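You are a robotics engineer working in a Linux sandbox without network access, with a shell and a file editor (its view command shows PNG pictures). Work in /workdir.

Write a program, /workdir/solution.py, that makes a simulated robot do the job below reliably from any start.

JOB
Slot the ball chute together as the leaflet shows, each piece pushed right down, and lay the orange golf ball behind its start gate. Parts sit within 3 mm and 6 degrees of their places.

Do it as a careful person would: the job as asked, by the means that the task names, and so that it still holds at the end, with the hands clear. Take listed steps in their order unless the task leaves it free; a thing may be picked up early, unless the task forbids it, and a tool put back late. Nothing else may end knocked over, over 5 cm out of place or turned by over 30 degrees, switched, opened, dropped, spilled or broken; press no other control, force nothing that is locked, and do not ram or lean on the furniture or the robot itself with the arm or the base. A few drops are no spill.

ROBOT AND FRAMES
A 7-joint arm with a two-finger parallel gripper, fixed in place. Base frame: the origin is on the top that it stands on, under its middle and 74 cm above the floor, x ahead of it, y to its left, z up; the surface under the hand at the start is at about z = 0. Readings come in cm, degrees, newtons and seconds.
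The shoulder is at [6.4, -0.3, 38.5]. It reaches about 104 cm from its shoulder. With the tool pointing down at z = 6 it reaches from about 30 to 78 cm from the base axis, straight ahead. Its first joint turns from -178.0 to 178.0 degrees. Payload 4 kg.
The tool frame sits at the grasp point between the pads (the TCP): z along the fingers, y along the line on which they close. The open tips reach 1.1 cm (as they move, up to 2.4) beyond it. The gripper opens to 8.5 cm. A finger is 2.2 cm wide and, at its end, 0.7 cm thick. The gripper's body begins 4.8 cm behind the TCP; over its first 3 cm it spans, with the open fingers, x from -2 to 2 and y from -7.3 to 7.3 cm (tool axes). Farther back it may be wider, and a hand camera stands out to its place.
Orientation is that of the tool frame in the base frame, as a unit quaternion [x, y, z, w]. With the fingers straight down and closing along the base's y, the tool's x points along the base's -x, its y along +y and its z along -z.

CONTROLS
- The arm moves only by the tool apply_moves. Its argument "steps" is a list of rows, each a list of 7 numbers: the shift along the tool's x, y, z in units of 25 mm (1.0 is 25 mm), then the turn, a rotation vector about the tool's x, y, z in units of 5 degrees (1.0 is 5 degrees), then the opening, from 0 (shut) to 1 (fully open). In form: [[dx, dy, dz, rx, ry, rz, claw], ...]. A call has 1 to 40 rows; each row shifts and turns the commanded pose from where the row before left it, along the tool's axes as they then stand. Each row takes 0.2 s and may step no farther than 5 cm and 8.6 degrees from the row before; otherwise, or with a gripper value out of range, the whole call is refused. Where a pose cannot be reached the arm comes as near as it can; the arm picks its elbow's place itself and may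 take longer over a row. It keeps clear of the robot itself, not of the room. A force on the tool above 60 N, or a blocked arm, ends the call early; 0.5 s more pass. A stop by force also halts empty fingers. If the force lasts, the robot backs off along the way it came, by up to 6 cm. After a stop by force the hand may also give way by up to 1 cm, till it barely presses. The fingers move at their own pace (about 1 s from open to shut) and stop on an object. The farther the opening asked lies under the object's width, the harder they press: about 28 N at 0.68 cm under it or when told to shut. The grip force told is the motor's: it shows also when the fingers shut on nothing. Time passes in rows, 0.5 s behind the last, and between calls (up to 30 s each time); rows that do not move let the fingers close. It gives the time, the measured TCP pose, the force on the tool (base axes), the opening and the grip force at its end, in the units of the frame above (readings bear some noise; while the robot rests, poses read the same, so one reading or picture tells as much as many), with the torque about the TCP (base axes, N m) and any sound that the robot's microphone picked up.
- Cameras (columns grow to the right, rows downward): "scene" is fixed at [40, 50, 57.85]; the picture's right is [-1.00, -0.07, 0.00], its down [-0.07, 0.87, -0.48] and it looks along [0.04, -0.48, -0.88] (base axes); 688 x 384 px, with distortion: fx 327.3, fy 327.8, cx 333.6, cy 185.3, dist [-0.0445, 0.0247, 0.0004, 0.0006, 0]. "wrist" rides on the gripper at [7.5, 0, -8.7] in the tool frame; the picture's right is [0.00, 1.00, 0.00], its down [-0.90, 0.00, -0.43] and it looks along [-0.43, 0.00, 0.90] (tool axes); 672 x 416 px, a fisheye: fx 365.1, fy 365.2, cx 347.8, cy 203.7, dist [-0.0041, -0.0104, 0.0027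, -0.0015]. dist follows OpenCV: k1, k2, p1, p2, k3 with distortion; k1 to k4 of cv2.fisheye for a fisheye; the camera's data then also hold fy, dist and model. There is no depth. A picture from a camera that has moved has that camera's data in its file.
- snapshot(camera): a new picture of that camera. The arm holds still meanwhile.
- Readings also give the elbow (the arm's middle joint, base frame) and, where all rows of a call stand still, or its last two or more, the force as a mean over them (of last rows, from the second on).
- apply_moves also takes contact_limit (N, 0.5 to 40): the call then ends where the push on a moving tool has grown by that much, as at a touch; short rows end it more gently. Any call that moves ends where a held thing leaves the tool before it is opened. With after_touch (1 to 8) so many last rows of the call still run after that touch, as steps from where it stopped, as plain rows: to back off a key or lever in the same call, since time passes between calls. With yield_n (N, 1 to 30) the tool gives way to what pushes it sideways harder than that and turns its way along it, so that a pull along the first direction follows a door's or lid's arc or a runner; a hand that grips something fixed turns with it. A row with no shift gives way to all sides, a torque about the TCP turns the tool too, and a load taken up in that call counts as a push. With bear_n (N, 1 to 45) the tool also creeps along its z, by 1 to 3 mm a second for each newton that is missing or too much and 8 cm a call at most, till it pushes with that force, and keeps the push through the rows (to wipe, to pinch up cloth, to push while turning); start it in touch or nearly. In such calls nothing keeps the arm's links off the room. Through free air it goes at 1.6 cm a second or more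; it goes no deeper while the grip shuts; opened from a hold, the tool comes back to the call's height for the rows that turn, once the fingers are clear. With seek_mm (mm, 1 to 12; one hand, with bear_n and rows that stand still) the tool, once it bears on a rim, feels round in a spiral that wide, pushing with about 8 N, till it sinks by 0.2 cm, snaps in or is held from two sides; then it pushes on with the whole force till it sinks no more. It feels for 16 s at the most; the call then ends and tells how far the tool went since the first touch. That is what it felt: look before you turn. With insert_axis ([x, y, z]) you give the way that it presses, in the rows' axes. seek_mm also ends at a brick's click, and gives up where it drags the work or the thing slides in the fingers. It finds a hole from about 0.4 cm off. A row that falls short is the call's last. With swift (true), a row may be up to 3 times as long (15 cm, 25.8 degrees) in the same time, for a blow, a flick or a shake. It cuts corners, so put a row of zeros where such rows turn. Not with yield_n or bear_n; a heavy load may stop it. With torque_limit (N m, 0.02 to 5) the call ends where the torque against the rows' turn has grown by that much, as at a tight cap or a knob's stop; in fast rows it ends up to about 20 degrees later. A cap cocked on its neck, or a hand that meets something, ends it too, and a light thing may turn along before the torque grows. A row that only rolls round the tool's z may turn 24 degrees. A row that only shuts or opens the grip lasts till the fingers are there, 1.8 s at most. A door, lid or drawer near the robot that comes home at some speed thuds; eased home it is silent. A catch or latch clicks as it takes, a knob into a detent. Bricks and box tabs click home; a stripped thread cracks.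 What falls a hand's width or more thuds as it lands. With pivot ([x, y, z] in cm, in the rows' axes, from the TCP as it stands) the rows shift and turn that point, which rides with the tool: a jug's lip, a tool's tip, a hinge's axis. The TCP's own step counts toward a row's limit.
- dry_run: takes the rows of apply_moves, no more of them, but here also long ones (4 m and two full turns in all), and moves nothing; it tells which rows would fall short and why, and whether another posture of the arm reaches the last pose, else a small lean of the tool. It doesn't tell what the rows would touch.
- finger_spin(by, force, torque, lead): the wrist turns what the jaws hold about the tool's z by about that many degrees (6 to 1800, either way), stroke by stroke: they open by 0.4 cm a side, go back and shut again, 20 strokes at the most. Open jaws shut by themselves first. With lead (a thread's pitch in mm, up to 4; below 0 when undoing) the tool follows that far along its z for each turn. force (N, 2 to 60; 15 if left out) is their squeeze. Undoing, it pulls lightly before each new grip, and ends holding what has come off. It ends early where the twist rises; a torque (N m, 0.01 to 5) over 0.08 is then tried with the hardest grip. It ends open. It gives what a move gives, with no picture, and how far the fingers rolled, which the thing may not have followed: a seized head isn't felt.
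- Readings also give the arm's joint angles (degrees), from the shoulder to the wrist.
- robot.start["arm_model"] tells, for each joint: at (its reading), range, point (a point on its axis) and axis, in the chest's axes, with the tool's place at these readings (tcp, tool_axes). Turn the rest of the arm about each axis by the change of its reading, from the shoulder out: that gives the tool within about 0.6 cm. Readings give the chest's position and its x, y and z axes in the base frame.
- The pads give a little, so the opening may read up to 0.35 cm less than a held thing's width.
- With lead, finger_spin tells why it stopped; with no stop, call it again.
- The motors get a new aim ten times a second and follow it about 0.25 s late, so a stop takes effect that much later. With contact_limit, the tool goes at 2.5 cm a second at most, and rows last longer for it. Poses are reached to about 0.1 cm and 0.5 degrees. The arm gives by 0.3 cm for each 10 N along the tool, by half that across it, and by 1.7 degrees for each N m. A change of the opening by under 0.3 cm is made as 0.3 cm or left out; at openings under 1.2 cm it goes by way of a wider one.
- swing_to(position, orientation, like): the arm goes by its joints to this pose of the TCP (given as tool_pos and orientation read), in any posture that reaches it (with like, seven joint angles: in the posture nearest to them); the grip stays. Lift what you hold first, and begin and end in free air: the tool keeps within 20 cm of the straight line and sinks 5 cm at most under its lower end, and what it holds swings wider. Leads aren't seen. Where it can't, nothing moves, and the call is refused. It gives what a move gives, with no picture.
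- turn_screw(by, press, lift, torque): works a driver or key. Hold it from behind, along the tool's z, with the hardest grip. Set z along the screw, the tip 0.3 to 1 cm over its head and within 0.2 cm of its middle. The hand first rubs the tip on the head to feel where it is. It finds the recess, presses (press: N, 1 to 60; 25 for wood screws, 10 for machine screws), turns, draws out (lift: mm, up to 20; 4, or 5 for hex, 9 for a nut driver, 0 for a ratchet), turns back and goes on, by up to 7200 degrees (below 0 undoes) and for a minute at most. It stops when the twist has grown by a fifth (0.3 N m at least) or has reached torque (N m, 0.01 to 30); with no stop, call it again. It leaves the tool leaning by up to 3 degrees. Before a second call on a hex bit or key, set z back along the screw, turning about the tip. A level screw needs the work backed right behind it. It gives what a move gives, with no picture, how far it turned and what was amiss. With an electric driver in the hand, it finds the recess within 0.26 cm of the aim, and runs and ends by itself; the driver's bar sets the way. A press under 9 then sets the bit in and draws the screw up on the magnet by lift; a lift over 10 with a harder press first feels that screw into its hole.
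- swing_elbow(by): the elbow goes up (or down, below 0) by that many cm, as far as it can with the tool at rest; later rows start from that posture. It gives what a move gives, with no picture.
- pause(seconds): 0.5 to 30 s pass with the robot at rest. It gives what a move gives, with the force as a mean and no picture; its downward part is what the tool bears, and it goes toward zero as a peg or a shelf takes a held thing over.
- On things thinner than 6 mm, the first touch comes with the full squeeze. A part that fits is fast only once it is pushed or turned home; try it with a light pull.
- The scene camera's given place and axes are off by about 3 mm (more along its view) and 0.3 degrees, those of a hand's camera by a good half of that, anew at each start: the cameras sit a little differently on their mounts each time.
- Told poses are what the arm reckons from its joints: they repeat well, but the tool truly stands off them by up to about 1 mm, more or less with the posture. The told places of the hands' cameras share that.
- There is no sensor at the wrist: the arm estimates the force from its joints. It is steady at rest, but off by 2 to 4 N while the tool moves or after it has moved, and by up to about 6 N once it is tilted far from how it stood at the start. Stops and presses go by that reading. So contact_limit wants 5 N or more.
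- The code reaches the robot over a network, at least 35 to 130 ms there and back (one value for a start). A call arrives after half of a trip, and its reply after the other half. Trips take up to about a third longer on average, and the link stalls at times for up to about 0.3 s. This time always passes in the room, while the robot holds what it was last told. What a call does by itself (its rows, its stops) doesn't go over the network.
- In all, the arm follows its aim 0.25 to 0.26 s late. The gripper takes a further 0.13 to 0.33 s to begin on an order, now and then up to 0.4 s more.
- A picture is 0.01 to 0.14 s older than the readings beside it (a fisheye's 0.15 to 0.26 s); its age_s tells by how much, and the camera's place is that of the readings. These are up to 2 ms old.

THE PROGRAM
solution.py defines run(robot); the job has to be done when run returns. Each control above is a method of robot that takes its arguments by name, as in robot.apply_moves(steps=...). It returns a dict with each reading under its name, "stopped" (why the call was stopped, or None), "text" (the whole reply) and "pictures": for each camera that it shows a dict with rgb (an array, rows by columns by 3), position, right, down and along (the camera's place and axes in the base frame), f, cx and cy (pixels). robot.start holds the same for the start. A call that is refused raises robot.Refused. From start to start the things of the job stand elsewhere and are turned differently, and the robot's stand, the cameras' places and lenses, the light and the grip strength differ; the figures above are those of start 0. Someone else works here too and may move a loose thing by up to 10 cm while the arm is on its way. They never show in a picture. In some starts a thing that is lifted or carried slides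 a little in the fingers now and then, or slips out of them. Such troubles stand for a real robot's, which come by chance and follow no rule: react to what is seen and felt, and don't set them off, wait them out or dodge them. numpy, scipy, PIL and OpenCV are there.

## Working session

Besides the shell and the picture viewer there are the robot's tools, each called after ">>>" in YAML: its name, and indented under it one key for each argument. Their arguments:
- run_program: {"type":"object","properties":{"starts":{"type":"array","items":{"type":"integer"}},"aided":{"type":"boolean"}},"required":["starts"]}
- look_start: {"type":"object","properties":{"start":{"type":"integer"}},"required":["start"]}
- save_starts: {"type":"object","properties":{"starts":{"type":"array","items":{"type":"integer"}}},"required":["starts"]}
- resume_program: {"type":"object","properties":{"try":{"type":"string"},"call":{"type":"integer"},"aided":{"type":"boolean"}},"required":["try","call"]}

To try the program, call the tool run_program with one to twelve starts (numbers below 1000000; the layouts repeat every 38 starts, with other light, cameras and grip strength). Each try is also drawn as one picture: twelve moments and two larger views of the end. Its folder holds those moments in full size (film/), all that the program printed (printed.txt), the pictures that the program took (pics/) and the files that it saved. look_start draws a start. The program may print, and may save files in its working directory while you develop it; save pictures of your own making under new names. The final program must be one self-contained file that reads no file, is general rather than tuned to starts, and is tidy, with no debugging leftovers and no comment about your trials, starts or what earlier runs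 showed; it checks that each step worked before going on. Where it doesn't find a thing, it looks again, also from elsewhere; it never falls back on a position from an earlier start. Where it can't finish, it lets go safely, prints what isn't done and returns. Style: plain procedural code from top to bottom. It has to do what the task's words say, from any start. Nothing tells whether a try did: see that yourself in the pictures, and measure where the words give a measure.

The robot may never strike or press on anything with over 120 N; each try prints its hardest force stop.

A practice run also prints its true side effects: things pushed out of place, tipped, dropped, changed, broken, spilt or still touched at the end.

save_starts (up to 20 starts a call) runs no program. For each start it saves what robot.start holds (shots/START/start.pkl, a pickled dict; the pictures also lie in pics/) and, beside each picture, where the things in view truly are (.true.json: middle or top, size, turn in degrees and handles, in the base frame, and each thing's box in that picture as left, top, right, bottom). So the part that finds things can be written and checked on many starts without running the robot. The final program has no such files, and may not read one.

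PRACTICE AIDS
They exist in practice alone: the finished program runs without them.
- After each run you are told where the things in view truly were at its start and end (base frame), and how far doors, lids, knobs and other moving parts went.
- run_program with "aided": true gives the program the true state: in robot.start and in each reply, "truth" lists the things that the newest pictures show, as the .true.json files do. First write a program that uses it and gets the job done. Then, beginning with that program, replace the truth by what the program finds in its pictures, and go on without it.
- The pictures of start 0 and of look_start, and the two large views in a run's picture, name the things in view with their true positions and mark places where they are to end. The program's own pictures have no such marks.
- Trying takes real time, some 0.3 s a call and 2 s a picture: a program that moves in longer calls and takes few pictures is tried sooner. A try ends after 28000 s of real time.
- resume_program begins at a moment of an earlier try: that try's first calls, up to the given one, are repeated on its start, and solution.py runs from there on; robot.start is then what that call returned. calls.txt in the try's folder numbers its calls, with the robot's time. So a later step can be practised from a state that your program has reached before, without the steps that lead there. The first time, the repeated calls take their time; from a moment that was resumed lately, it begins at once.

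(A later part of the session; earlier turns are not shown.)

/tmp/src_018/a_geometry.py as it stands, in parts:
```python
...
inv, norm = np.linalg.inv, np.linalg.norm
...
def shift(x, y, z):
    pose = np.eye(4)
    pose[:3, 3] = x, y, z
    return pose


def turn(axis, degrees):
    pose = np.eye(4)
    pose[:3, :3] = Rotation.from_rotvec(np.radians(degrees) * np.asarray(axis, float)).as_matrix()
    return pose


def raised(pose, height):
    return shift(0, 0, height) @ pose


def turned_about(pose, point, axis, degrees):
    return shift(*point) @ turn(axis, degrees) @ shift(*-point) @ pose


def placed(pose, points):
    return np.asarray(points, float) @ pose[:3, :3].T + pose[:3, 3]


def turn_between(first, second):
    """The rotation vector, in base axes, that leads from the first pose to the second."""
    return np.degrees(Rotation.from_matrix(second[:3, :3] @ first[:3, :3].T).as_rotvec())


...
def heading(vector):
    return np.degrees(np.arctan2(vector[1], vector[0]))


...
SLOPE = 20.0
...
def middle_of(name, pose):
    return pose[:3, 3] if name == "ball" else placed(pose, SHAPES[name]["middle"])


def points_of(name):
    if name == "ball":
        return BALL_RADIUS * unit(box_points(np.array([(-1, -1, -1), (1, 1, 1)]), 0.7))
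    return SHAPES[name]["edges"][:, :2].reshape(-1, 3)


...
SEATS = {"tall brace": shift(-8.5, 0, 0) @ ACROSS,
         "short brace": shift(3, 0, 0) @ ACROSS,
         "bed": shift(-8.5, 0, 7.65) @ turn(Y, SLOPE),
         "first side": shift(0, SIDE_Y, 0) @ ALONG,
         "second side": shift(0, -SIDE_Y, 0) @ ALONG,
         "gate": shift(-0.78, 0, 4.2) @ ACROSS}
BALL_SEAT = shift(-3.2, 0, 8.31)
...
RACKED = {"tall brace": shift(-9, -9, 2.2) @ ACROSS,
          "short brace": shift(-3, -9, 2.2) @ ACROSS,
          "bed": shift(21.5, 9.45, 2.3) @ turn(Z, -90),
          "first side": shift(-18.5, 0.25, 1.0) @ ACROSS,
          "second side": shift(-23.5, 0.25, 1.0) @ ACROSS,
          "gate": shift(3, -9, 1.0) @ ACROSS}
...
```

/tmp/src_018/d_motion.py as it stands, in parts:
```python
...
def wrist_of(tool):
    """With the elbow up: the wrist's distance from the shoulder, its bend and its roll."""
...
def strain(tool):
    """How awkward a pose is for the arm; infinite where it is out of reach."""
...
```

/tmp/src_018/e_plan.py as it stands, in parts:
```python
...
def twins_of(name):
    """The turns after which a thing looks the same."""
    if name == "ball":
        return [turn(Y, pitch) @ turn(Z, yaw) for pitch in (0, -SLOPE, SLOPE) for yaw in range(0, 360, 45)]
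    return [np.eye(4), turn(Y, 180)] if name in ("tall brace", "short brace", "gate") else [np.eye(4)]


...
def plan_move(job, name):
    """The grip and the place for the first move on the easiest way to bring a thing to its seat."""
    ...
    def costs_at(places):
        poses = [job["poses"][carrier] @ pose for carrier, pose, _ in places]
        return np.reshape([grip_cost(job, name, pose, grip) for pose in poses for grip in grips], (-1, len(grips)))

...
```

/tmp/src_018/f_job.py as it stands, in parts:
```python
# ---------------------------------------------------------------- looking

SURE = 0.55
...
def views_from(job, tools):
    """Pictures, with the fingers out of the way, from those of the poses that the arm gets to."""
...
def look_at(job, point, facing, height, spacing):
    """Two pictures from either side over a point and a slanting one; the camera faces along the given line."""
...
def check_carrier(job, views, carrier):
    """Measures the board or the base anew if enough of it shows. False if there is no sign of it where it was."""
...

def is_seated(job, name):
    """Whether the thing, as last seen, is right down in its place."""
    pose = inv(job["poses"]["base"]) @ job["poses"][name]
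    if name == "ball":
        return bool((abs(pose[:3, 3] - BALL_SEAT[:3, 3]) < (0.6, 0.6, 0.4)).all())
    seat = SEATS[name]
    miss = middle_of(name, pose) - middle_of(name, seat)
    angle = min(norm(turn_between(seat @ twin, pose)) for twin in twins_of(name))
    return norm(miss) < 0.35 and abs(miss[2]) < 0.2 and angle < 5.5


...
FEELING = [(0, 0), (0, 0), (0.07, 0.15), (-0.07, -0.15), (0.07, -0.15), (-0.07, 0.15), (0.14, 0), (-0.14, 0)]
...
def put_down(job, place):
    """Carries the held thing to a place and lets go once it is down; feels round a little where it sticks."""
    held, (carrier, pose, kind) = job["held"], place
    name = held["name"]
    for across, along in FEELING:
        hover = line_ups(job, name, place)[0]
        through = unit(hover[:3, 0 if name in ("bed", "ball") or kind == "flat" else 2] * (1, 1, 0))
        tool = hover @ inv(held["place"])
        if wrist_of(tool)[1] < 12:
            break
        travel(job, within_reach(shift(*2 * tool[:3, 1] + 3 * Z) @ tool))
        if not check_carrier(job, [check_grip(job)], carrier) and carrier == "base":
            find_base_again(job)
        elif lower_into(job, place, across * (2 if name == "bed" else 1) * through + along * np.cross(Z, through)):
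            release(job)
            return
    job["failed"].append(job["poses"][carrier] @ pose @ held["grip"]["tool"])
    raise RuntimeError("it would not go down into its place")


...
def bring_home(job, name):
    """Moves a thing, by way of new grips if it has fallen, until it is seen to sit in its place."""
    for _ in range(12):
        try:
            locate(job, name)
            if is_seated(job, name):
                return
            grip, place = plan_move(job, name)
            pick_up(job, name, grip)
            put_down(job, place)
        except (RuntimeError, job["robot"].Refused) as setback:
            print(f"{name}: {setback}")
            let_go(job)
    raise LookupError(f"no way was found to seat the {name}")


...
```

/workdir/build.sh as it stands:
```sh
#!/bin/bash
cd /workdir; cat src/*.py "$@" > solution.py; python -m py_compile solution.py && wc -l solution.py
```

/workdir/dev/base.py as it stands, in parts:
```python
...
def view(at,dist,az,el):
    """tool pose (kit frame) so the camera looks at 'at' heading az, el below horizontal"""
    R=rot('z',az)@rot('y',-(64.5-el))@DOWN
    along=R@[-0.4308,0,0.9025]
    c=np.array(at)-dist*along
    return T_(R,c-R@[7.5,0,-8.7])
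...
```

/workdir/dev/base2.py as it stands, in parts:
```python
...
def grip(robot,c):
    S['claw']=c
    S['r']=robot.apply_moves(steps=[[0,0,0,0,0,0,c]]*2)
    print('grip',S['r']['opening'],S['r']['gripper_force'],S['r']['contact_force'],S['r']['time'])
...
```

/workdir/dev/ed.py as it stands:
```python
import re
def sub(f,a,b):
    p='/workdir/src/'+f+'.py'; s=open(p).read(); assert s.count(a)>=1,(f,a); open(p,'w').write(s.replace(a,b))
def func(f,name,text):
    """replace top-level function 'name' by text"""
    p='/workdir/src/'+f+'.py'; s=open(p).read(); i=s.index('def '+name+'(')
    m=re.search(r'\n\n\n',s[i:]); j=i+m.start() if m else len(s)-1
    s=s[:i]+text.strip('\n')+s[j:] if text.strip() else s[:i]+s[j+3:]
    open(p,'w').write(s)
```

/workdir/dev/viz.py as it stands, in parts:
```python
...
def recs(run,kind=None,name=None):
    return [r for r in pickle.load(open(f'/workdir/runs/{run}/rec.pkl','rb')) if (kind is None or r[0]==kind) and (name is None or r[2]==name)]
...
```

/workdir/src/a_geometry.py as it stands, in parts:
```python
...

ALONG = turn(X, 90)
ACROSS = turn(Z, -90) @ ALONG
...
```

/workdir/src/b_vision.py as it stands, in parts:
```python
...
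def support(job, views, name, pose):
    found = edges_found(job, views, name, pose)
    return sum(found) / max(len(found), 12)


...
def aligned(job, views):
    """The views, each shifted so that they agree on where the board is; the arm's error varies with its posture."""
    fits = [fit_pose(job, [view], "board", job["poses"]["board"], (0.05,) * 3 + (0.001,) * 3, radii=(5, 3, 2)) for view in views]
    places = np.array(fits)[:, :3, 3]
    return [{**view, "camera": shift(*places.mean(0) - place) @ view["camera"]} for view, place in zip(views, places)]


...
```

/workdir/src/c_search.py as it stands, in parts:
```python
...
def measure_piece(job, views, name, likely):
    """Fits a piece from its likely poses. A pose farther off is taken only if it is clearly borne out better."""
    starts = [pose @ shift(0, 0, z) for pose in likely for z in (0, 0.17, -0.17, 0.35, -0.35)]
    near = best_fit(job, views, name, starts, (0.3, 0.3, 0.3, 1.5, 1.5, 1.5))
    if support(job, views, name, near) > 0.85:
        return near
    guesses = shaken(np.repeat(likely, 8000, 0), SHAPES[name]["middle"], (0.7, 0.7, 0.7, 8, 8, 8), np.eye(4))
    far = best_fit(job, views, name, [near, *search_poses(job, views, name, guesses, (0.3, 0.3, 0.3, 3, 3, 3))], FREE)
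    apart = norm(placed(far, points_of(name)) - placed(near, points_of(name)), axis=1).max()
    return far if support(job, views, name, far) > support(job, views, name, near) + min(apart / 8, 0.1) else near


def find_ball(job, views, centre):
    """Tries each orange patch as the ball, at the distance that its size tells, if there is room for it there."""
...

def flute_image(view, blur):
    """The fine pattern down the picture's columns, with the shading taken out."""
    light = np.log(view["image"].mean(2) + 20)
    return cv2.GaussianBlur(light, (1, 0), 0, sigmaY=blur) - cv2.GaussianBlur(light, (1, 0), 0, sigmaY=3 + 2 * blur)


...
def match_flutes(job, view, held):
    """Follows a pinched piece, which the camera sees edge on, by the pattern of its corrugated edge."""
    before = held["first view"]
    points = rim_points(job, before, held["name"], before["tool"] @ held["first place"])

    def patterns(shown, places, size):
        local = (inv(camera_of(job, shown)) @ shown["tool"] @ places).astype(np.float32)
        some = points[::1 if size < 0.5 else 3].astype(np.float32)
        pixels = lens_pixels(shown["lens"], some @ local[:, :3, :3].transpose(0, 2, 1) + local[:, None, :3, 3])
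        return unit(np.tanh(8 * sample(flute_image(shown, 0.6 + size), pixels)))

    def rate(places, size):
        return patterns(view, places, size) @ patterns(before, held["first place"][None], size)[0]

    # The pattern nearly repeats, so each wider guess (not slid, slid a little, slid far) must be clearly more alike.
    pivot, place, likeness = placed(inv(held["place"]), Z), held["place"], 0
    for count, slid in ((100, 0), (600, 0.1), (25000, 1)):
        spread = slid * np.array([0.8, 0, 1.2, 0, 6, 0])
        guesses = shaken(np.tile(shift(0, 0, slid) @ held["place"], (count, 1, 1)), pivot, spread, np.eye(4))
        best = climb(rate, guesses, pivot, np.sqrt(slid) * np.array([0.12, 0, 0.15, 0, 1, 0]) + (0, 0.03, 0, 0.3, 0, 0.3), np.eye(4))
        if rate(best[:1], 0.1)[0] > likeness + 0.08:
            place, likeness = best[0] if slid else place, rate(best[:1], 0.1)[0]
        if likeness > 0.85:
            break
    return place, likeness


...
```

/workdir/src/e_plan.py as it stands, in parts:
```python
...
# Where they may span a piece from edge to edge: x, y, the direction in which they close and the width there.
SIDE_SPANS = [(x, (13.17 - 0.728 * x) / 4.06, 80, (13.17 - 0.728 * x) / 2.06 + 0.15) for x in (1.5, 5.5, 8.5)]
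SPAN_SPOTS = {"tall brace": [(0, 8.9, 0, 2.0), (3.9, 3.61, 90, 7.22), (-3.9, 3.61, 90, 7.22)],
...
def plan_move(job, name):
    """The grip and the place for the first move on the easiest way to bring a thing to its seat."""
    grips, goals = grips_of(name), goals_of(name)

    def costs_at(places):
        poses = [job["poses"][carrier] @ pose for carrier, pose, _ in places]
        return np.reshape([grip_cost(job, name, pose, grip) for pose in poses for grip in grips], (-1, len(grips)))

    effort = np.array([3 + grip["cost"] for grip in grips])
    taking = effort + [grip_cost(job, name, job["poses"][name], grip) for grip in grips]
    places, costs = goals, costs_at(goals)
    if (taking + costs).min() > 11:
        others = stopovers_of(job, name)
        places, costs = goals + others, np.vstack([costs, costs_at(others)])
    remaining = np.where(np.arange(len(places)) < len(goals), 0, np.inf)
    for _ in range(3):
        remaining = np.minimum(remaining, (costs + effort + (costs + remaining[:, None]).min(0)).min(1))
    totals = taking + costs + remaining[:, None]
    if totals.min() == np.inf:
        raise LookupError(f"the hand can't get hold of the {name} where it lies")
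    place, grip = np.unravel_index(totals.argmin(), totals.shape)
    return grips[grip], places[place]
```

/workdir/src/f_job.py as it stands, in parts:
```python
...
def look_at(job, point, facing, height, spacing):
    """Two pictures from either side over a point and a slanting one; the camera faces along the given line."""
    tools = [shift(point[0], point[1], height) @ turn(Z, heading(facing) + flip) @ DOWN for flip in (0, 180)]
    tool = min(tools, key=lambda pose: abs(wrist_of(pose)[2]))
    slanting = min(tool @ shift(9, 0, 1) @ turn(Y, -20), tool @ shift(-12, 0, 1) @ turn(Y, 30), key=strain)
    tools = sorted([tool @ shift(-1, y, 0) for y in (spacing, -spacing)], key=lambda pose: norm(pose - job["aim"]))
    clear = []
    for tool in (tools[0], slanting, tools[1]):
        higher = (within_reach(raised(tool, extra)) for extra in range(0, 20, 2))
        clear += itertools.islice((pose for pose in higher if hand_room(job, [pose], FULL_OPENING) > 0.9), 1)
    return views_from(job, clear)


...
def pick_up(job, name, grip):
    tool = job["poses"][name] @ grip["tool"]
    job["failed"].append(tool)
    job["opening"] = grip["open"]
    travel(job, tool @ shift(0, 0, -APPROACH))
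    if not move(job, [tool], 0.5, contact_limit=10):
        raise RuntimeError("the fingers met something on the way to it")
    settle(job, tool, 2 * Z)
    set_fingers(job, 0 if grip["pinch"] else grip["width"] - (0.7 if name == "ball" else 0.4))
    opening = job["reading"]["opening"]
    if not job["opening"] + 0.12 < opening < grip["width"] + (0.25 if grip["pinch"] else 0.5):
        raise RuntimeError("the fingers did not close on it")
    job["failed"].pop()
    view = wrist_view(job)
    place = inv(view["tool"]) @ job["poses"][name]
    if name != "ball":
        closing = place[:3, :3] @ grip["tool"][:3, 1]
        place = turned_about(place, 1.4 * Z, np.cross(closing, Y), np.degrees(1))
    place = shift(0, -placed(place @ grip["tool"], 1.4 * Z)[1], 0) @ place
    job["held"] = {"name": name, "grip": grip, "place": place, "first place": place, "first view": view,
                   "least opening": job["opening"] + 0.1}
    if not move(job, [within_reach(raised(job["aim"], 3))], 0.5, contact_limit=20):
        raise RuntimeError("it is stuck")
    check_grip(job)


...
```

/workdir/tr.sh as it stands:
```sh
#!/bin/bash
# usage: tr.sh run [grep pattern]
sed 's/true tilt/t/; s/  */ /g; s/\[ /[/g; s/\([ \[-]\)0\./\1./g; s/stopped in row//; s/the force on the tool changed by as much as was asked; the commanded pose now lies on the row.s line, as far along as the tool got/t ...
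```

```bash
cd /workdir && python - <<'EOF'
import sys; sys.path.insert(0,'dev')
from ed import *
sub('c_search','''def flute_image(view, blur):''','''def between_pads(name, grip, place):
    """A held thing's pose in the tool frame, centred between the pads and square to them."""
    if name != "ball":
        closing = place[:3, :3] @ grip["tool"][:3, 1]
        place = turned_about(place, 1.4 * Z, np.cross(closing, Y), np.degrees(1))
    return shift(0, -placed(place @ grip["tool"], 1.4 * Z)[1], 0) @ place


def flute_image(view, blur):''')
sub('c_search','''            break
    return place, likeness''','''            break
    return between_pads(held["name"], held["grip"], place), likeness''')
sub('f_job','''    place = inv(view["tool"]) @ job["poses"][name]
    if name != "ball":
        closing = place[:3, :3] @ grip["tool"][:3, 1]
        place = turned_about(place, 1.4 * Z, np.cross(closing, Y), np.degrees(1))
    place = shift(0, -placed(place @ grip["tool"], 1.4 * Z)[1], 0) @ place
''','''    place = between_pads(name, grip, inv(view["tool"]) @ job["poses"][name])
''')
sub('f_job','''    return views_from(job, clear)''','''    return aligned(job, views_from(job, clear))''')
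EOF
./tr.sh 018_start65 '.' 200 | sed -n 1,45p
```

```text
 20 32 survey mount [-.02 .02 -.31 -.24 .08 -.09] bias [.08 .02 -.12] base [.02 5.50 2.40 .00 -.01 .01] 2.25 ERR [-.06 -.12 -.15] t 0 yaw 90.0
 32 47 inspect tall brace True .8 moved [-.03 .01 .11 -.11 -.00 .02] ERR [-.11 -.13 -.09] t 0 yaw -180.0
 32 47 PLAN tall brace pinch [.00 7.80 -.00 90.00 .00 .00] seat [-8.50 .00 .00 69.28 -69.28 -69.28] wrist [48.45 33.69 -60.03] [43.60 27.31 -76.96] 0s
 39 58 fingers 0 .64 24.8 [.6, -.2, -.3] [64.7, 47.1, 7.5, 99.5, -10.0, 34.0, -51.2]
 44 62 grip tall brace .89 [-.00 -.00 .00 -.00 -.00 -.00] .64 ERR [-.02 -.17 -.17] t 0 yaw -180.0
 48 65 grip tall brace .9 [-.00 -.00 .00 -.00 -.00 -.00] .64 ERR [-.02 -.20 -.09] t 0 yaw -180.0
 48 65 carrier base True .8 [-.07 .04 -.00 -.00 .00 -.01] ERR [-.12 -.08 -.15] t 0 yaw 90.0
 55 75 grip tall brace .91 [-.00 -.00 .00 -.00 -.00 -.00] .64 ERR [-.00 -.15 -.07] t 0 yaw -180.0
 55 75 lower tall brace [.00 .00 .00] miss [.12 -.04 .02] [.3, -3.5, 13.1]
 71 91 inspect tall brace True .83 moved [-.04 -.05 .13 .41 -.16 .14] SEAT [-.06 .03 -.02] [-.16 -.37 -.17] ERR [-.16 -.21 -.22] t 0 yaw -180.0
 83 102 inspect short brace True .85 moved [.01 -.09 .09 -.46 -.09 -.04] ERR [-.10 -.14 -.28] t 0 yaw -180.0
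 83 102 PLAN short brace pinch [.00 3.10 -.00 90.00 .00 .00] seat [3.00 .00 .00 69.28 -69.28 -69.28] wrist [53.95 36.61 -63.46] [54.79 37.79 -79.75] 0s
 93 114 fingers 0 .64 24.4 [.7, -.6, .0] [68.3, 57.0, 8.4, 86.9, -11.0, 37.5, -54.8]
 98 118 grip short brace .99 [-.00 .00 -.00 .00 .00 -.00] .64 ERR [-.13 -.22 -.26] t 1 yaw -180.0
102 122 grip short brace .96 [-.00 .00 -.00 .00 .00 -.00] .64 ERR [-.02 -.17 -.27] t 0 yaw -180.0
102 122 carrier base True .85 [.01 -.03 .00 .00 -.00 .11] ERR [-.09 -.15 -.15] t 0 yaw 90.0
110 132 grip short brace .96 [-.00 .00 -.00 .00 .00 -.00] .64 ERR [-.09 -.19 -.27] t 0 yaw -180.0
110 132 lower short brace [.00 .00 .00] miss [.00 -.05 -.08] [-.2, -3.4, 10.7]
126 148 inspect short brace True .82 moved [-.02 -.01 .04 .29 .03 .38] SEAT [-.04 -.03 -.09] [-.27 -.27 -.07] ERR [-.13 -.17 -.28] t 0 yaw -180.0
138 161 inspect bed True .96 moved [.09 .00 -.01 .88 -.16 .03] ERR [-.05 -.13 -.14] t 0 yaw .0
138 161 PLAN bed span [5.44 .00 1.53 177.27 .00 31.26] seat [-8.50 .00 7.65 .00 20.00 .00] wrist [72.15 72.73 -95.90] [49.04 33.95 11.56] 5s
148 178 fingers 4.1 4.48 12.4 [.5, -.7, .1] [90.1, 85.5, 3.2, 20.9, 17.7, 73.7, -94.8]
153 182 grip bed 1.0 [.02 .06 -.05 .32 -.26 .06] 4.48 ERR [-.05 -.14 -.12] t 0 yaw .0
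153 182 LETGO RuntimeError: it would not go down into its place
154 182 STOP  14: touch [.5, .7, .5] [90.1, 85.9, 3.4, 19.8, 17.4, 74.3, -94.6]
172 207 inspect bed True .91 moved [-.03 .00 -.10 -.38 -.25 .04] ERR [-.04 -.10 -.15] t 0 yaw .0
172 207 PLAN bed span [6.00 -.09 1.28 -176.00 -.00 -.00] seat [-8.50 .00 7.65 .00 20.00 .00] wrist [71.03 64.70 -80.12] [60.23 68.66 10.85] 3s
182 223 fingers 4.1 4.52 11.7 [-.6, -.4, -.4] [78.8, 80.3, -8.1, 31.0, 8.4, 64.1, -83.1]
187 227 grip bed .96 [.01 .08 -.07 -.21 -.34 -.38] 4.52 ERR [-.11 -.10 -.17] t 0 yaw .0
191 233 grip bed .98 [-.00 .00 .01 -.10 -.01 .02] 4.52 ERR [-.05 -.18 -.21] t 1 yaw 90.0
191 233 carrier base True 1.0 [.00 .00 .00 -.00 -.00 .00] ERR [-.09 -.14 -.15] t 0 yaw 90.0
206 247 grip bed .96 [.00 -.00 .01 .44 .09 .00] 4.52 ERR [-.08 -.10 -.19] t 1 yaw 90.0
209 254 grip bed .98 [-.00 .00 -.00 -.22 -.05 .01] 4.52 ERR [-.10 -.12 -.17] t 20 yaw 90.0
209 254 lower bed [-.00 .00 .00] miss [-.09 .12 .07] [.4, -.1, -.6]
225 272 inspect bed True .91 moved [.06 .01 -.06 .55 -.22 -.02] SEAT [-.03 .14 .02] [.13 -.11 -.15] ERR [-.05 -.21 -.11] t 20 yaw 90.0
237 283 inspect first side True .86 moved [-.05 -.00 .01 -.29 .12 -.11] ERR [-.04 -.16 -.15] t 0 yaw .0
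237 283 PLAN first side pinch [-3.36 8.96 -.00 89.75 -7.85 -7.85] seat [.00 2.85 .00 90.00 .00 .00] wrist [36.85 23.69 -41.18] [53.44 51.42 6.37] 0s
247 298 fingers 0 .64 24.8 [.1, .0, .5] [53.3, 41.6, -13.0, 121.9, -.2, 21.9, -63.0]
252 302 grip first side .98 [-.00 .00 -.00 .00 -.00 .00] .64 ERR [-.00 -.14 -.17] t 0 yaw .0
253 302 DROP first side 7 of 18
254 302 HEARD thud
256 307 opening .0 .1
257 308 LETGO RuntimeError: it slipped out of the fingers
272 324 inspect first side False .34 moved [-1.33 .22 .28 5.00 1.04 -26.03] ERR [-3.08 -1.68 14.40] t 56 yaw 16.0
284 337 find_piece first side .92 [-14.02 .58 2.63 29.45 -21.09 -72.42] ERR [-.06 -.08 -.18] t 56 yaw 16.0 5s
```

```bash
cd /workdir && for r in runs/017_* runs/018_*; do r=${r#runs/}; echo -n "$r "; ./tr.sh $r 'PLAN bed' 200 | head -1 | sed 's/seat.*wrist//'; done; ./tr.sh 017_start47 'bed' 170 | head -24
```

```text
017_start40 147 156 PLAN bed span [6.00 .00 1.28 180.00 .00 .00]  [70.54 67.02 -72.20] [57.66 63.34 15.39] 3s
017_start41 150 170 PLAN bed span [6.00 .00 1.28 180.00 .00 .00]  [69.62 64.87 -75.98] [56.08 61.23 11.45] 3s
017_start42 138 158 PLAN bed span [6.00 .00 1.28 180.00 .00 .00]  [70.87 69.04 -75.03] [57.28 62.95 12.72] 3s
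017_start43 141 156 PLAN bed span [5.44 -.32 1.49 -165.60 3.07 -29.20]  [72.28 60.11 -95.20] [58.33 51.74 27.49] 2s
017_start44 141 158 PLAN bed span [6.00 .00 1.28 180.00 .00 .00]  [70.86 68.90 -74.96] [57.29 63.01 12.74] 3s
017_start45 145 160 PLAN bed span [6.00 .00 1.28 180.00 .00 .00]  [70.89 68.86 -74.98] [57.44 63.20 12.95] 3s
017_start46 145 167 PLAN bed span [6.00 -.09 1.28 -176.00 -.00 -.00]  [72.04 69.12 -76.18] [61.48 70.84 14.52] 2s
017_start47 140 156 PLAN bed span [5.44 -.11 1.52 -173.38 1.07 -30.57]  [71.10 62.27 -91.60] [52.94 41.02 27.02] 2s
017_start48 150 163 PLAN bed span [6.00 .00 1.28 180.00 .00 .00]  [66.40 57.01 -71.15] [52.95 56.03 15.44] 3s
017_start51 152 173 PLAN bed span [6.00 .00 1.28 180.00 .00 .00]  [70.85 68.98 -74.92] [57.15 62.65 12.70] 3s
017_start52 151 175 PLAN bed span [5.44 -.32 1.49 -165.60 3.07 -29.20]  [71.36 56.85 -98.50] [56.92 49.44 27.28] 2s
017_start54 138 154 PLAN bed span [6.00 .00 1.28 180.00 .00 .00]  [65.81 54.99 -70.19] [52.60 55.47 15.70] 4s
018_start45 142 164 PLAN bed span [6.00 .00 1.28 180.00 .00 .00]  [70.17 65.22 -74.60] [57.45 63.20 13.02] 7s
018_start47 146 159 PLAN bed span [5.44 -.11 1.52 -173.38 1.07 -30.57]  [71.48 64.38 -90.79] [52.95 41.06 26.97] 3s
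018_start48 152 169 PLAN bed span [6.00 .00 1.28 180.00 .00 .00]  [65.99 55.36 -70.88] [52.90 55.95 15.48] 8s
018_start54 198 222 PLAN bed span [6.00 .00 1.28 180.00 .00 .00]  [65.79 54.93 -70.49] [52.68 55.57 15.86] 4s
018_start55 144 161 PLAN bed span [6.00 -.09 1.28 -176.00 -.00 -.00]  [71.66 68.40 -80.45] [60.38 68.96 10.67] 3s
018_start56 143 158 PLAN bed span [6.00 .00 1.28 180.00 .00 .00]  [66.12 56.00 -70.83] [52.92 55.93 15.67] 5s
018_start57 147 160 PLAN bed span [6.00 .00 1.28 180.00 .00 .00]  [69.47 64.23 -76.09] [56.10 61.24 11.40] 4s
018_start60 139 161 PLAN bed span [6.00 .00 1.28 180.00 .00 .00]  [70.63 67.39 -71.95] [57.62 63.23 15.48] 4s
018_start61 145 165 PLAN bed span [6.00 -.09 1.28 -176.00 -.00 -.00]  [72.11 69.40 -76.47] [61.40 70.60 14.44] 3s
018_start62 018_start64 151 169 PLAN bed span [5.44 -.32 1.49 -165.60 3.07 -29.20]  [71.96 58.26 -96.21] [58.28 51.72 27.86] 2s
018_start65 138 161 PLAN bed span [5.44 .00 1.53 177.27 .00 31.26]  [72.15 72.73 -95.90] [49.04 33.95 11.56] 5s
140 156 inspect bed True .96 moved [-.09 -.28 -.09 .73 -.17 .04] ERR [.14 -.05 -.09] t 0 yaw .0
140 156 PLAN bed span [5.44 -.11 1.52 -173.38 1.07 -30.57] seat [-8.50 .00 7.65 .00 20.00 .00] wrist [71.10 62.27 -91.60] [52.94 41.02 27.02] 2s
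155 176 grip bed 1.0 [.05 -.04 -.02 -.65 -.38 .20] 4.53 ERR [.09 -.08 -.08] t 1 yaw .0
159 182 grip bed .89 [.11 .10 .02 .23 -.10 .12] 4.53 ERR [.21 -.12 -.04] t 0 yaw 90.0
171 194 SLID bed .72 [.49 .00 .04 1.60 -11.77 .25] 4.53 ERR [.57 -.06 -.16] t 11 yaw 91.0
171 194 BLOCKED bed [-.00 .00 .00] miss [.86 .09 4.42] [1.9, -.7, .9]
175 197 grip bed .78 [-.04 -.05 .00 .02 .19 .03] 4.53 ERR [.52 -.04 -.06] t 1 yaw 90.0
191 212 SLID bed .73 [.13 .05 -.12 .37 -11.77 -.00] 4.53 ERR [.58 -.07 -.20] t 12 yaw 91.0
191 212 BLOCKED bed [-.00 .00 .00] miss [.47 -.02 4.38] [2.4, -.5, 5.0]
195 215 grip bed .73 [-.01 .02 -.05 -.01 -.10 .01] 4.53 ERR [.59 -.05 -.06] t 0 yaw 90.0
206 226 SLID bed .96 [-.07 -.04 -.57 -.06 -12.24 .12] 4.53 ERR [.09 -.11 .02] t 13 yaw 91.0
206 226 BLOCKED bed [-.00 .06 .00] miss [.08 .05 4.51] [1.9, -.2, 6.3]
210 229 grip bed .98 [.01 .02 .04 -.07 .06 .04] 4.53 ERR [.15 -.14 .00] t 1 yaw 90.0
218 238 BLOCKED bed [.00 -.06 -.00] miss [.52 -.04 5.87] [4.3, .2, 5.0]
222 241 SLID bed .98 [.01 -.02 -.04 -.16 -4.39 .05] 4.53 ERR [.10 -.09 -.02] t 5 yaw 90.0
238 256 SLID bed 1.0 [-.26 .02 .03 .17 -3.42 .10] 4.47 ERR [.12 -.11 -.02] t 4 yaw 91.0
241 260 grip bed .96 [.04 -.00 .06 .04 .02 .18] 4.47 ERR [.12 -.12 .04] t 13 yaw 90.0
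241 260 BLOCKED bed [-.00 .12 .00] miss [.61 .03 2.62] [3.8, -.8, 3.1]
246 263 grip bed .98 [-.07 .03 -.04 .16 -.07 .18] 4.47 ERR [.12 -.07 .00] t 2 yaw 90.0
248 268 BLOCKED bed [.00 -.12 -.00] miss [.41 -.01 6.15] [4.2, .5, 3.3]
274 328 inspect bed False .27 moved [-.83 2.45 2.52 -6.73 10.99 .84] ERR [-1.44 .83 17.43] t 29 yaw .0
287 347 find_piece bed .83 [26.64 10.32 1.45 -22.31 22.53 -87.87] ERR [-.00 -.03 -.07] t 29 yaw .0 5s
301 374 inspect bed True .87 moved [-.02 .05 -.04 -.81 -.25 -.24] ERR [.01 -.01 -.07] t 29 yaw .0
315 397 inspect bed True .88 moved [.02 .01 -.01 .29 -.01 -.02] ERR [.01 -.03 -.09] t 29 yaw .0
```

```bash
cd /workdir && for r in runs/015_* runs/017_* runs/018_*; do r=${r#runs/}; ./tr.sh $r 'inspect.* \.([4-6]|7[0-3]|7 )' 220 | sed 's/moved.*ERR/ERR/; s/^/'$r' /; s/_start/_/; s/inspect//'; done | cut -c2-100
```

```text
15_11 311 366  second side True .96 ERR [.09 .03 -.02] t 0 yaw 90.0
15_12  33 46  tall brace True .79 ERR [.08 .06 -.03] t 0 yaw -180.0
15_12  70 88  tall brace True .8 ERR [.04 .01 -.08] t 0 yaw -179.0
15_12 124 145  short brace True .83 ERR [.12 .06 -.21] t 0 yaw 180.0
15_12 190 224  bed True .83 ERR [.06 .07 -.03] t 20 yaw 90.0
15_12 365 431  gate True .91 ERR [.11 .01 -.12] t 0 yaw -180.0
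15_20  84 103  tall brace True .84 ERR [-.10 -.02 -.06] t 0 yaw -180.0
15_20  96 114  short brace True .72 ERR [-.09 -.11 -.19] t 0 yaw 180.0
15_20 143 166  short brace True .77 ERR [-.06 -.06 -.23] t 0 yaw -180.0
15_20 463 532  ball False .43 ERR [.78 .56 -1.74] t 0 yaw 90.0
15_20 521 597  ball False .41 ERR [-1.20 .34 -1.62] t 0 yaw 90.0
15_25 130 152  short brace True .87 ERR [-.06 -.06 -.27] t 0 yaw 135.0
15_25 264 312  second side True .91 ERR [-.01 -.08 -.14] t 0 yaw -45.0
17_40 199 216  bed True .78 ERR [-.08 .05 .01] t 20 yaw 90.0
17_40 262 288  first side True .87 ERR [.01 -.03 -.08] t 1 yaw 90.0
17_40 274 299  second side True .81 ERR [.03 .10 -.24] t 0 yaw .0
17_40 329 362  second side True .93 ERR [.04 .04 -.08] t 0 yaw 90.0
17_41 138 158  short brace True .85 ERR [.01 -.06 -.21] t 0 yaw -180.0
17_41 385 445  gate True .92 ERR [-.09 -.02 -.17] t 0 yaw 180.0
17_42 182 215  bed True .92 ERR [-.00 -.01 -.11] t 20 yaw 46.0
17_42 313 368  second side True .97 ERR [-.02 -.00 -.11] t 0 yaw 45.0
17_42 325 378  gate True .81 ERR [.07 .04 -.24] t 0 yaw 135.0
17_42 379 435  gate True .84 ERR [.01 -.04 -.19] t 0 yaw 135.0
17_43 129 144  short brace True .85 ERR [.06 .21 -.23] t 0 yaw 135.0
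17_43 141 156  bed True .98 ERR [.09 .18 -.10] t 0 yaw -45.0
17_43 422 475  ball True .94 ERR [.01 .18 -.11] t 18 yaw 179.0
17_44 129 146  short brace True .83 ERR [-.01 -.01 -.25] t 0 yaw 135.0
17_44 201 228  first side True .91 ERR [.02 -.05 -.10] t 0 yaw -45.0
17_44 260 298  second side True .97 ERR [.03 -.10 -.11] t 0 yaw -45.0
17_45  73 88  tall brace True .8 ERR [.04 -.11 -.10] t 0 yaw 135.0
17_45 133 148  short brace True .84 ERR [.10 -.15 -.21] t 0 yaw 135.0
17_45 422 469  gate True .87 ERR [.09 -.07 -.17] t 0 yaw 135.0
17_46  73 90  tall brace True .79 ERR [-.06 -.06 -.03] t 0 yaw -180.0
17_46 133 153  short brace True .89 ERR [-.03 -.08 -.17] t 0 yaw -180.0
17_46 145 167  bed True .95 ERR [.04 .02 -.01] t 0 yaw .0
17_46 199 233  bed True .82 ERR [.02 -.04 -.07] t 20 yaw 90.0
17_46 211 245  first side True .81 ERR [.05 -.05 -.08] t 0 yaw .0
17_46 270 317  second side True .85 ERR [.04 -.04 -.10] t 0 yaw .0
17_47 128 143  short brace True .81 ERR [.04 -.09 -.22] t 0 yaw -180.0
17_47 140 156  bed True .96 ERR [.14 -.05 -.09] t 0 yaw .0
17_48  80 92  tall brace True .83 ERR [.03 .01 -.12] t 0 yaw -180.0
17_48 138 151  short brace True .85 ERR [.09 .07 -.24] t 0 yaw 180.0
17_48 211 235  first side True .84 ERR [-.21 -.01 .03] t 0 yaw .0
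17_48 277 313  second side True .97 ERR [.08 -.00 -.07] t 0 yaw .0
17_48 337 384  gate True .86 ERR [.02 .03 -.22] t 0 yaw -180.0
17_51  80 98  tall brace True .8 ERR [-.12 .04 -.24] t 0 yaw 135.0
17_51  92 108  short brace True .8 ERR [-.15 .08 -.39] t 0 yaw 135.0
17_51 198 233  bed True .81 ERR [-.09 .01 -.18] t 20 yaw 44.0
17_51 389 455  gate True .87 ERR [-.12 -.01 -.30] t 0 yaw 135.0
17_52 151 175  bed True .96 ERR [.06 -.04 -.02] t 0 yaw .0
17_52 205 242  bed True .86 ERR [.03 .00 -.17] t 20 yaw 90.0
17_52 217 254  first side True .82 ERR [.05 -.00 -.20] t 0 yaw .0
17_52 394 458  gate True .86 ERR [-.04 -.02 -.18] t 0 yaw 180.0
17_54 138 154  bed True .87 ERR [-.14 -.06 -.09] t 0 yaw .0
17_54 204 229  first side True .73 ERR [-.14 -.09 -.16] t 0 yaw .0
17_54 450 511  ball True .6 ERR [-.14 -.05 -.10] t 41 yaw 25.0
17_54 462 523  ball True .7 ERR [-.16 -.02 -.12] t 41 yaw 25.0
17_54 474 534  ball True .73 ERR [-.15 -.03 -.12] t 41 yaw 25.0
17_54 486 546  ball True .6 ERR [-.15 -.00 -.12] t 41 yaw 25.0
17_54 498 558  ball True .63 ERR [-.15 -.04 -.13] t 41 yaw 25.0
17_54 510 570  ball True .63 ERR [-.14 -.02 -.12] t 41 yaw 25.0
17_54 522 582  ball True .67 ERR [-.14 -.04 -.10] t 41 yaw 25.0
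17_54 534 593  ball True .61 ERR [-.15 -.03 -.10] t 41 yaw 25.0
17_54 546 605  ball True .68 ERR [-.16 -.08 -.10] t 41 yaw 25.0
17_54 558 617  ball True .73 ERR [-.15 -.04 -.11] t 41 yaw 25.0
18_45 130 152  short brace True .83 ERR [.10 -.11 -.23] t 0 yaw 135.0
18_45 204 239  first side True .78 ERR [.07 -.10 -.16] t 0 yaw -45.0
18_45 258 302  first side True .76 ERR [.06 -.01 .34] t 1 yaw 45.0
18_45 342 409  first side False .48 ERR [.57 -9.79 12.83] t 106 yaw 51.0
18_45 366 434  first side True .73 ERR [.17 -.16 -.15] t 106 yaw 51.0
18_47  78 90  tall brace True .76 ERR [.13 -.11 -.10] t 0 yaw -180.0
18_47 134 146  short brace True .81 ERR [.16 -.06 -.20] t 0 yaw -180.0
18_47 194 219  bed True .88 ERR [.06 -.02 -.11] t 20 yaw 90.0
18_47 581 654  gate False .44 ERR [-2.24 -.10 3.93] t 110 yaw -180.0
18_47 641 722  gate False .45 ERR [36.17 2.86 -4.37] t 110 yaw -180.0
18_47 689 782  gate True .58 ERR [67.91 -10.27 -5.37] t 110 yaw -180.0
18_48 152 169  bed True .96 ERR [.08 .03 -.08] t 0 yaw .0
18_48 198 230  bed True .92 ERR [.08 -.01 -.08] t 20 yaw 90.0
18_48 341 406  first side True .97 ERR [.04 .04 -.06] t 103 yaw -89.0
18_48 787 937  first side True .82 ERR [.05 .04 -.20] t 90 yaw 73.0
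18_48 946 1138  second side True .98 ERR [.03 -.02 -.11] t 0 yaw 90.0
18_54  68 86  tall brace False .54 ERR [-.14 -.18 .64] t 12 yaw -180.0
18_54 133 154  tall brace True .83 ERR [-.20 -.05 -.10] t 0 yaw -180.0
18_54 198 222  bed True .9 ERR [-.12 -.01 -.06] t 0 yaw .0
18_54 262 297  first side True .73 ERR [-.08 -.08 -.10] t 0 yaw .0
18_54 315 359  first side True .75 ERR [-.16 -.12 -.09] t 0 yaw 91.0
18_54 436 490  gate True .82 ERR [-.12 -.01 -.17] t 0 yaw -179.0
18_57 436 484  ball True .93 ERR [-.05 -.05 -.11] t 99 yaw 6.0
18_60  74 92  tall brace True .79 ERR [-.04 -.13 -.08] t 0 yaw -180.0
18_60  86 103  short brace True .73 ERR [.05 -.07 -.23] t 0 yaw -180.0
18_60 139 161  bed True .92 ERR [.02 -.04 -.10] t 0 yaw .0
18_60 298 353  second side False .26 ERR [-2.00 -4.72 9.54] t 62 yaw 71.0
18_60 322 378  second side True .97 ERR [.03 -.04 -.14] t 62 yaw 71.0
18_60 407 500  second side True .98 ERR [.02 -.11 -.09] t 90 yaw 1.0
18_60 477 601  second side True .95 ERR [.03 -.07 -.05] t 90 yaw 1.0
18_60 552 708  second side True .98 ERR [.06 -.05 -.05] t 90 yaw 2.0
18_62 120 141  short brace True .56 ERR [.16 -.00 .26] t 0 yaw 136.0
18_62 250 290  short brace True .9 ERR [-.08 .04 -.15] t 0 yaw 136.0
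18_62 1247 1403  short brace True .84 ERR [-.04 .00 -.19] t 0 yaw 136.0
18_62 1394 1559  short brace True .87 ERR [-.09 .02 -.15] t 0 yaw 136.0
18_62 1671 1870  short brace True .76 ERR [-.07 -.01 -.20] t 0 yaw -44.0
18_64 264 305  first side True .92 ERR [-.10 -.08 -.09] t 0 yaw 46.0
18_64 441 530  second side True .94 ERR [-.09 -.05 -.07] t 90 yaw -46.0
18_64 554 682  second side True .95 ERR [-.02 -.08 -.09] t 90 yaw -46.0
18_65  71 91  tall brace True .83 ERR [-.16 -.21 -.22] t 0 yaw -180.0
18_65 225 272  bed True .91 ERR [-.05 -.21 -.11] t 20 yaw 90.0
18_65 296 355  first side True .87 ERR [-.05 -.17 -.22] t 56 yaw 16.0
```

```bash
cd /workdir && python - <<'EOF'
import sys; sys.path.insert(0,'dev')
from ed import *
func('f_job','inspect','''
def nearest_seat(job, name, pose):
    seats = [job["poses"]["base"] @ SEATS[name] @ twin for twin in twins_of(name)]
    return min(seats, key=lambda seat: norm(turn_between(seat, pose)))


def is_seated(job, name, pose):
    """Whether a thing in this pose is right down in its place."""
    if name == "ball":
        return bool((abs((inv(job["poses"]["base"]) @ pose - BALL_SEAT)[:3, 3]) < (0.6, 0.6, 0.4)).all())
    seat = nearest_seat(job, name, pose)
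    miss = middle_of(name, pose) - middle_of(name, seat)
    return norm(miss) < 0.35 and abs(miss[2]) < 0.2 and norm(turn_between(seat, pose)) < 5.5


def inspect(job, name, guess):
    """Looks closely at where a thing is thought to be, from more sides if it is astray; notes its pose if it is there."""
    board, pose, views = job["poses"]["board"], guess, []
    lengthwise = name in ("bed", "first side", "second side") and abs(guess[:3, 0] @ board[:3, 1]) > 0.7
    for facing in (0, 1) if lengthwise else (1, 0):
        job["poses"][name], middle = pose, middle_of(name, pose)
        views = aligned(job, views + look_at(job, middle, board[:3, facing], 16, 11))
        at_chute = norm(middle[:2] - job["poses"]["base"][:2, 3]) < 10
        if at_chute:
            check_carrier(job, views, "base")
        del job["poses"][name]
        if name == "ball":
            pose = find_ball(job, views, middle) @ turn(Z, heading(board[:3, 0]))
        else:
            pose = measure_piece(job, views, name, [pose] + [nearest_seat(job, name, pose)] * int(at_chute))
        sureness = support(job, views, name, pose)
        found = sureness > (SURE if name == "ball" else SURE + 0.1)
        in_order = name == "ball" or is_seated(job, name, pose) or norm(pose - board @ RACKED[name]) < 0.4
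        if found and in_order or sureness < SURE:
            break
    if found:
        job["poses"][name] = pose
    return found
''')
s=open('src/f_job.py').read()
i=s.index('def is_seated(job, name):'); j=s.index('# ------',i)
open('src/f_job.py','w').write(s[:i]+s[j:])
sub('f_job','if is_seated(job, name):','if is_seated(job, name, job["poses"][name]):')
sub('f_job','return aligned(job, views_from(job, clear))','return views_from(job, clear)')
sub('f_job','''    name = held["name"]
    for across, along in FEELING:''','''    name, least_strain = held["name"], np.inf
    for across, along in FEELING:''')
sub('f_job','''        if wrist_of(tool)[1] < 12:
            break
''','''        least_strain = min(least_strain, strain(tool))
        if strain(tool) > least_strain + 1.5:
            break
''')
sub('e_plan','''    places, costs = goals, costs_at(goals)
''','''    places, costs = goals, costs_at(goals)
    if name == "bed":
        level = raised(job["poses"]["base"] @ SEATS[name] @ turn(Y, -SLOPE), 4)
        costs += [strain(level @ grip["tool"]) for grip in grips]
''')
sub('e_plan','/ 2.06 + 0.15)','/ 2.06 + 0.45)')
EOF
cat > t10.py <<'EOF'
from dev.viz import *
for run in ('017_start43','017_start47','017_start52','018_start65','015_start25','017_start48'):
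    r=recs(run,'plan','bed')[0]; j=r[3]
    g,pl=plan_move(j,'bed'); lv=raised(j['poses']['base']@SEATS['bed']@turn(Y,-20),4)
    print(run,six(g['tool']),np.array(wrist_of(j['poses']['bed']@g['tool'])),np.array(wrist_of(lv@g['tool'])))
EOF
python t10.py
```

```text
017_start43 [   5.44   -0.32    1.49 -165.60    3.07  -29.20] [ 72.28  60.11 -95.20] [49.06 31.29 58.61]
017_start47 [   5.44   -0.11    1.52 -173.38    1.07  -30.57] [ 71.10  62.27 -91.60] [43.75 21.00 65.51]
017_start52 [   5.44   -0.32    1.49 -165.60    3.07  -29.20] [ 71.36  56.85 -98.50] [47.58 29.45 60.11]
018_start65 [   6.00   -0.09    1.28 -176.00   -0.00   -0.00] [ 70.78  63.58 -80.00] [50.42 43.41 18.15]
015_start25 [   6.00   -0.33    1.24 -165.00   -0.00   -0.00] [ 72.28  58.94 -73.34] [59.98 61.83 32.83]
017_start48 [  6.00   0.00   1.28 180.00   0.00   0.00] [ 66.40  57.01 -71.15] [43.89 34.51 26.70]
```

```bash
cd /workdir && python - <<'EOF'
import sys; sys.path.insert(0,'dev')
from ed import *
sub('a_geometry','''ALONG = turn(X, 90)''','''def apart(name, first, second):
    """The farthest that any point of a thing moves from the first pose to the second."""
    return norm(placed(first, points_of(name)) - placed(second, points_of(name)), axis=1).max()


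ALONG = turn(X, 90)''')
sub('c_search','''    apart = norm(placed(far, points_of(name)) - placed(near, points_of(name)), axis=1).max()
    return far if support(job, views, name, far) > support(job, views, name, near) + min(apart / 8, 0.1) else near''','''    gain = support(job, views, name, far) - support(job, views, name, near)
    return far if gain > min(apart(name, near, far) / 8, 0.1) else near''')
sub('f_job','norm(pose - board @ RACKED[name]) < 0.4','apart(name, pose, board @ RACKED[name]) < 0.5')
EOF
./build.sh dev/trace.py
```

```text
1393 solution.py
```

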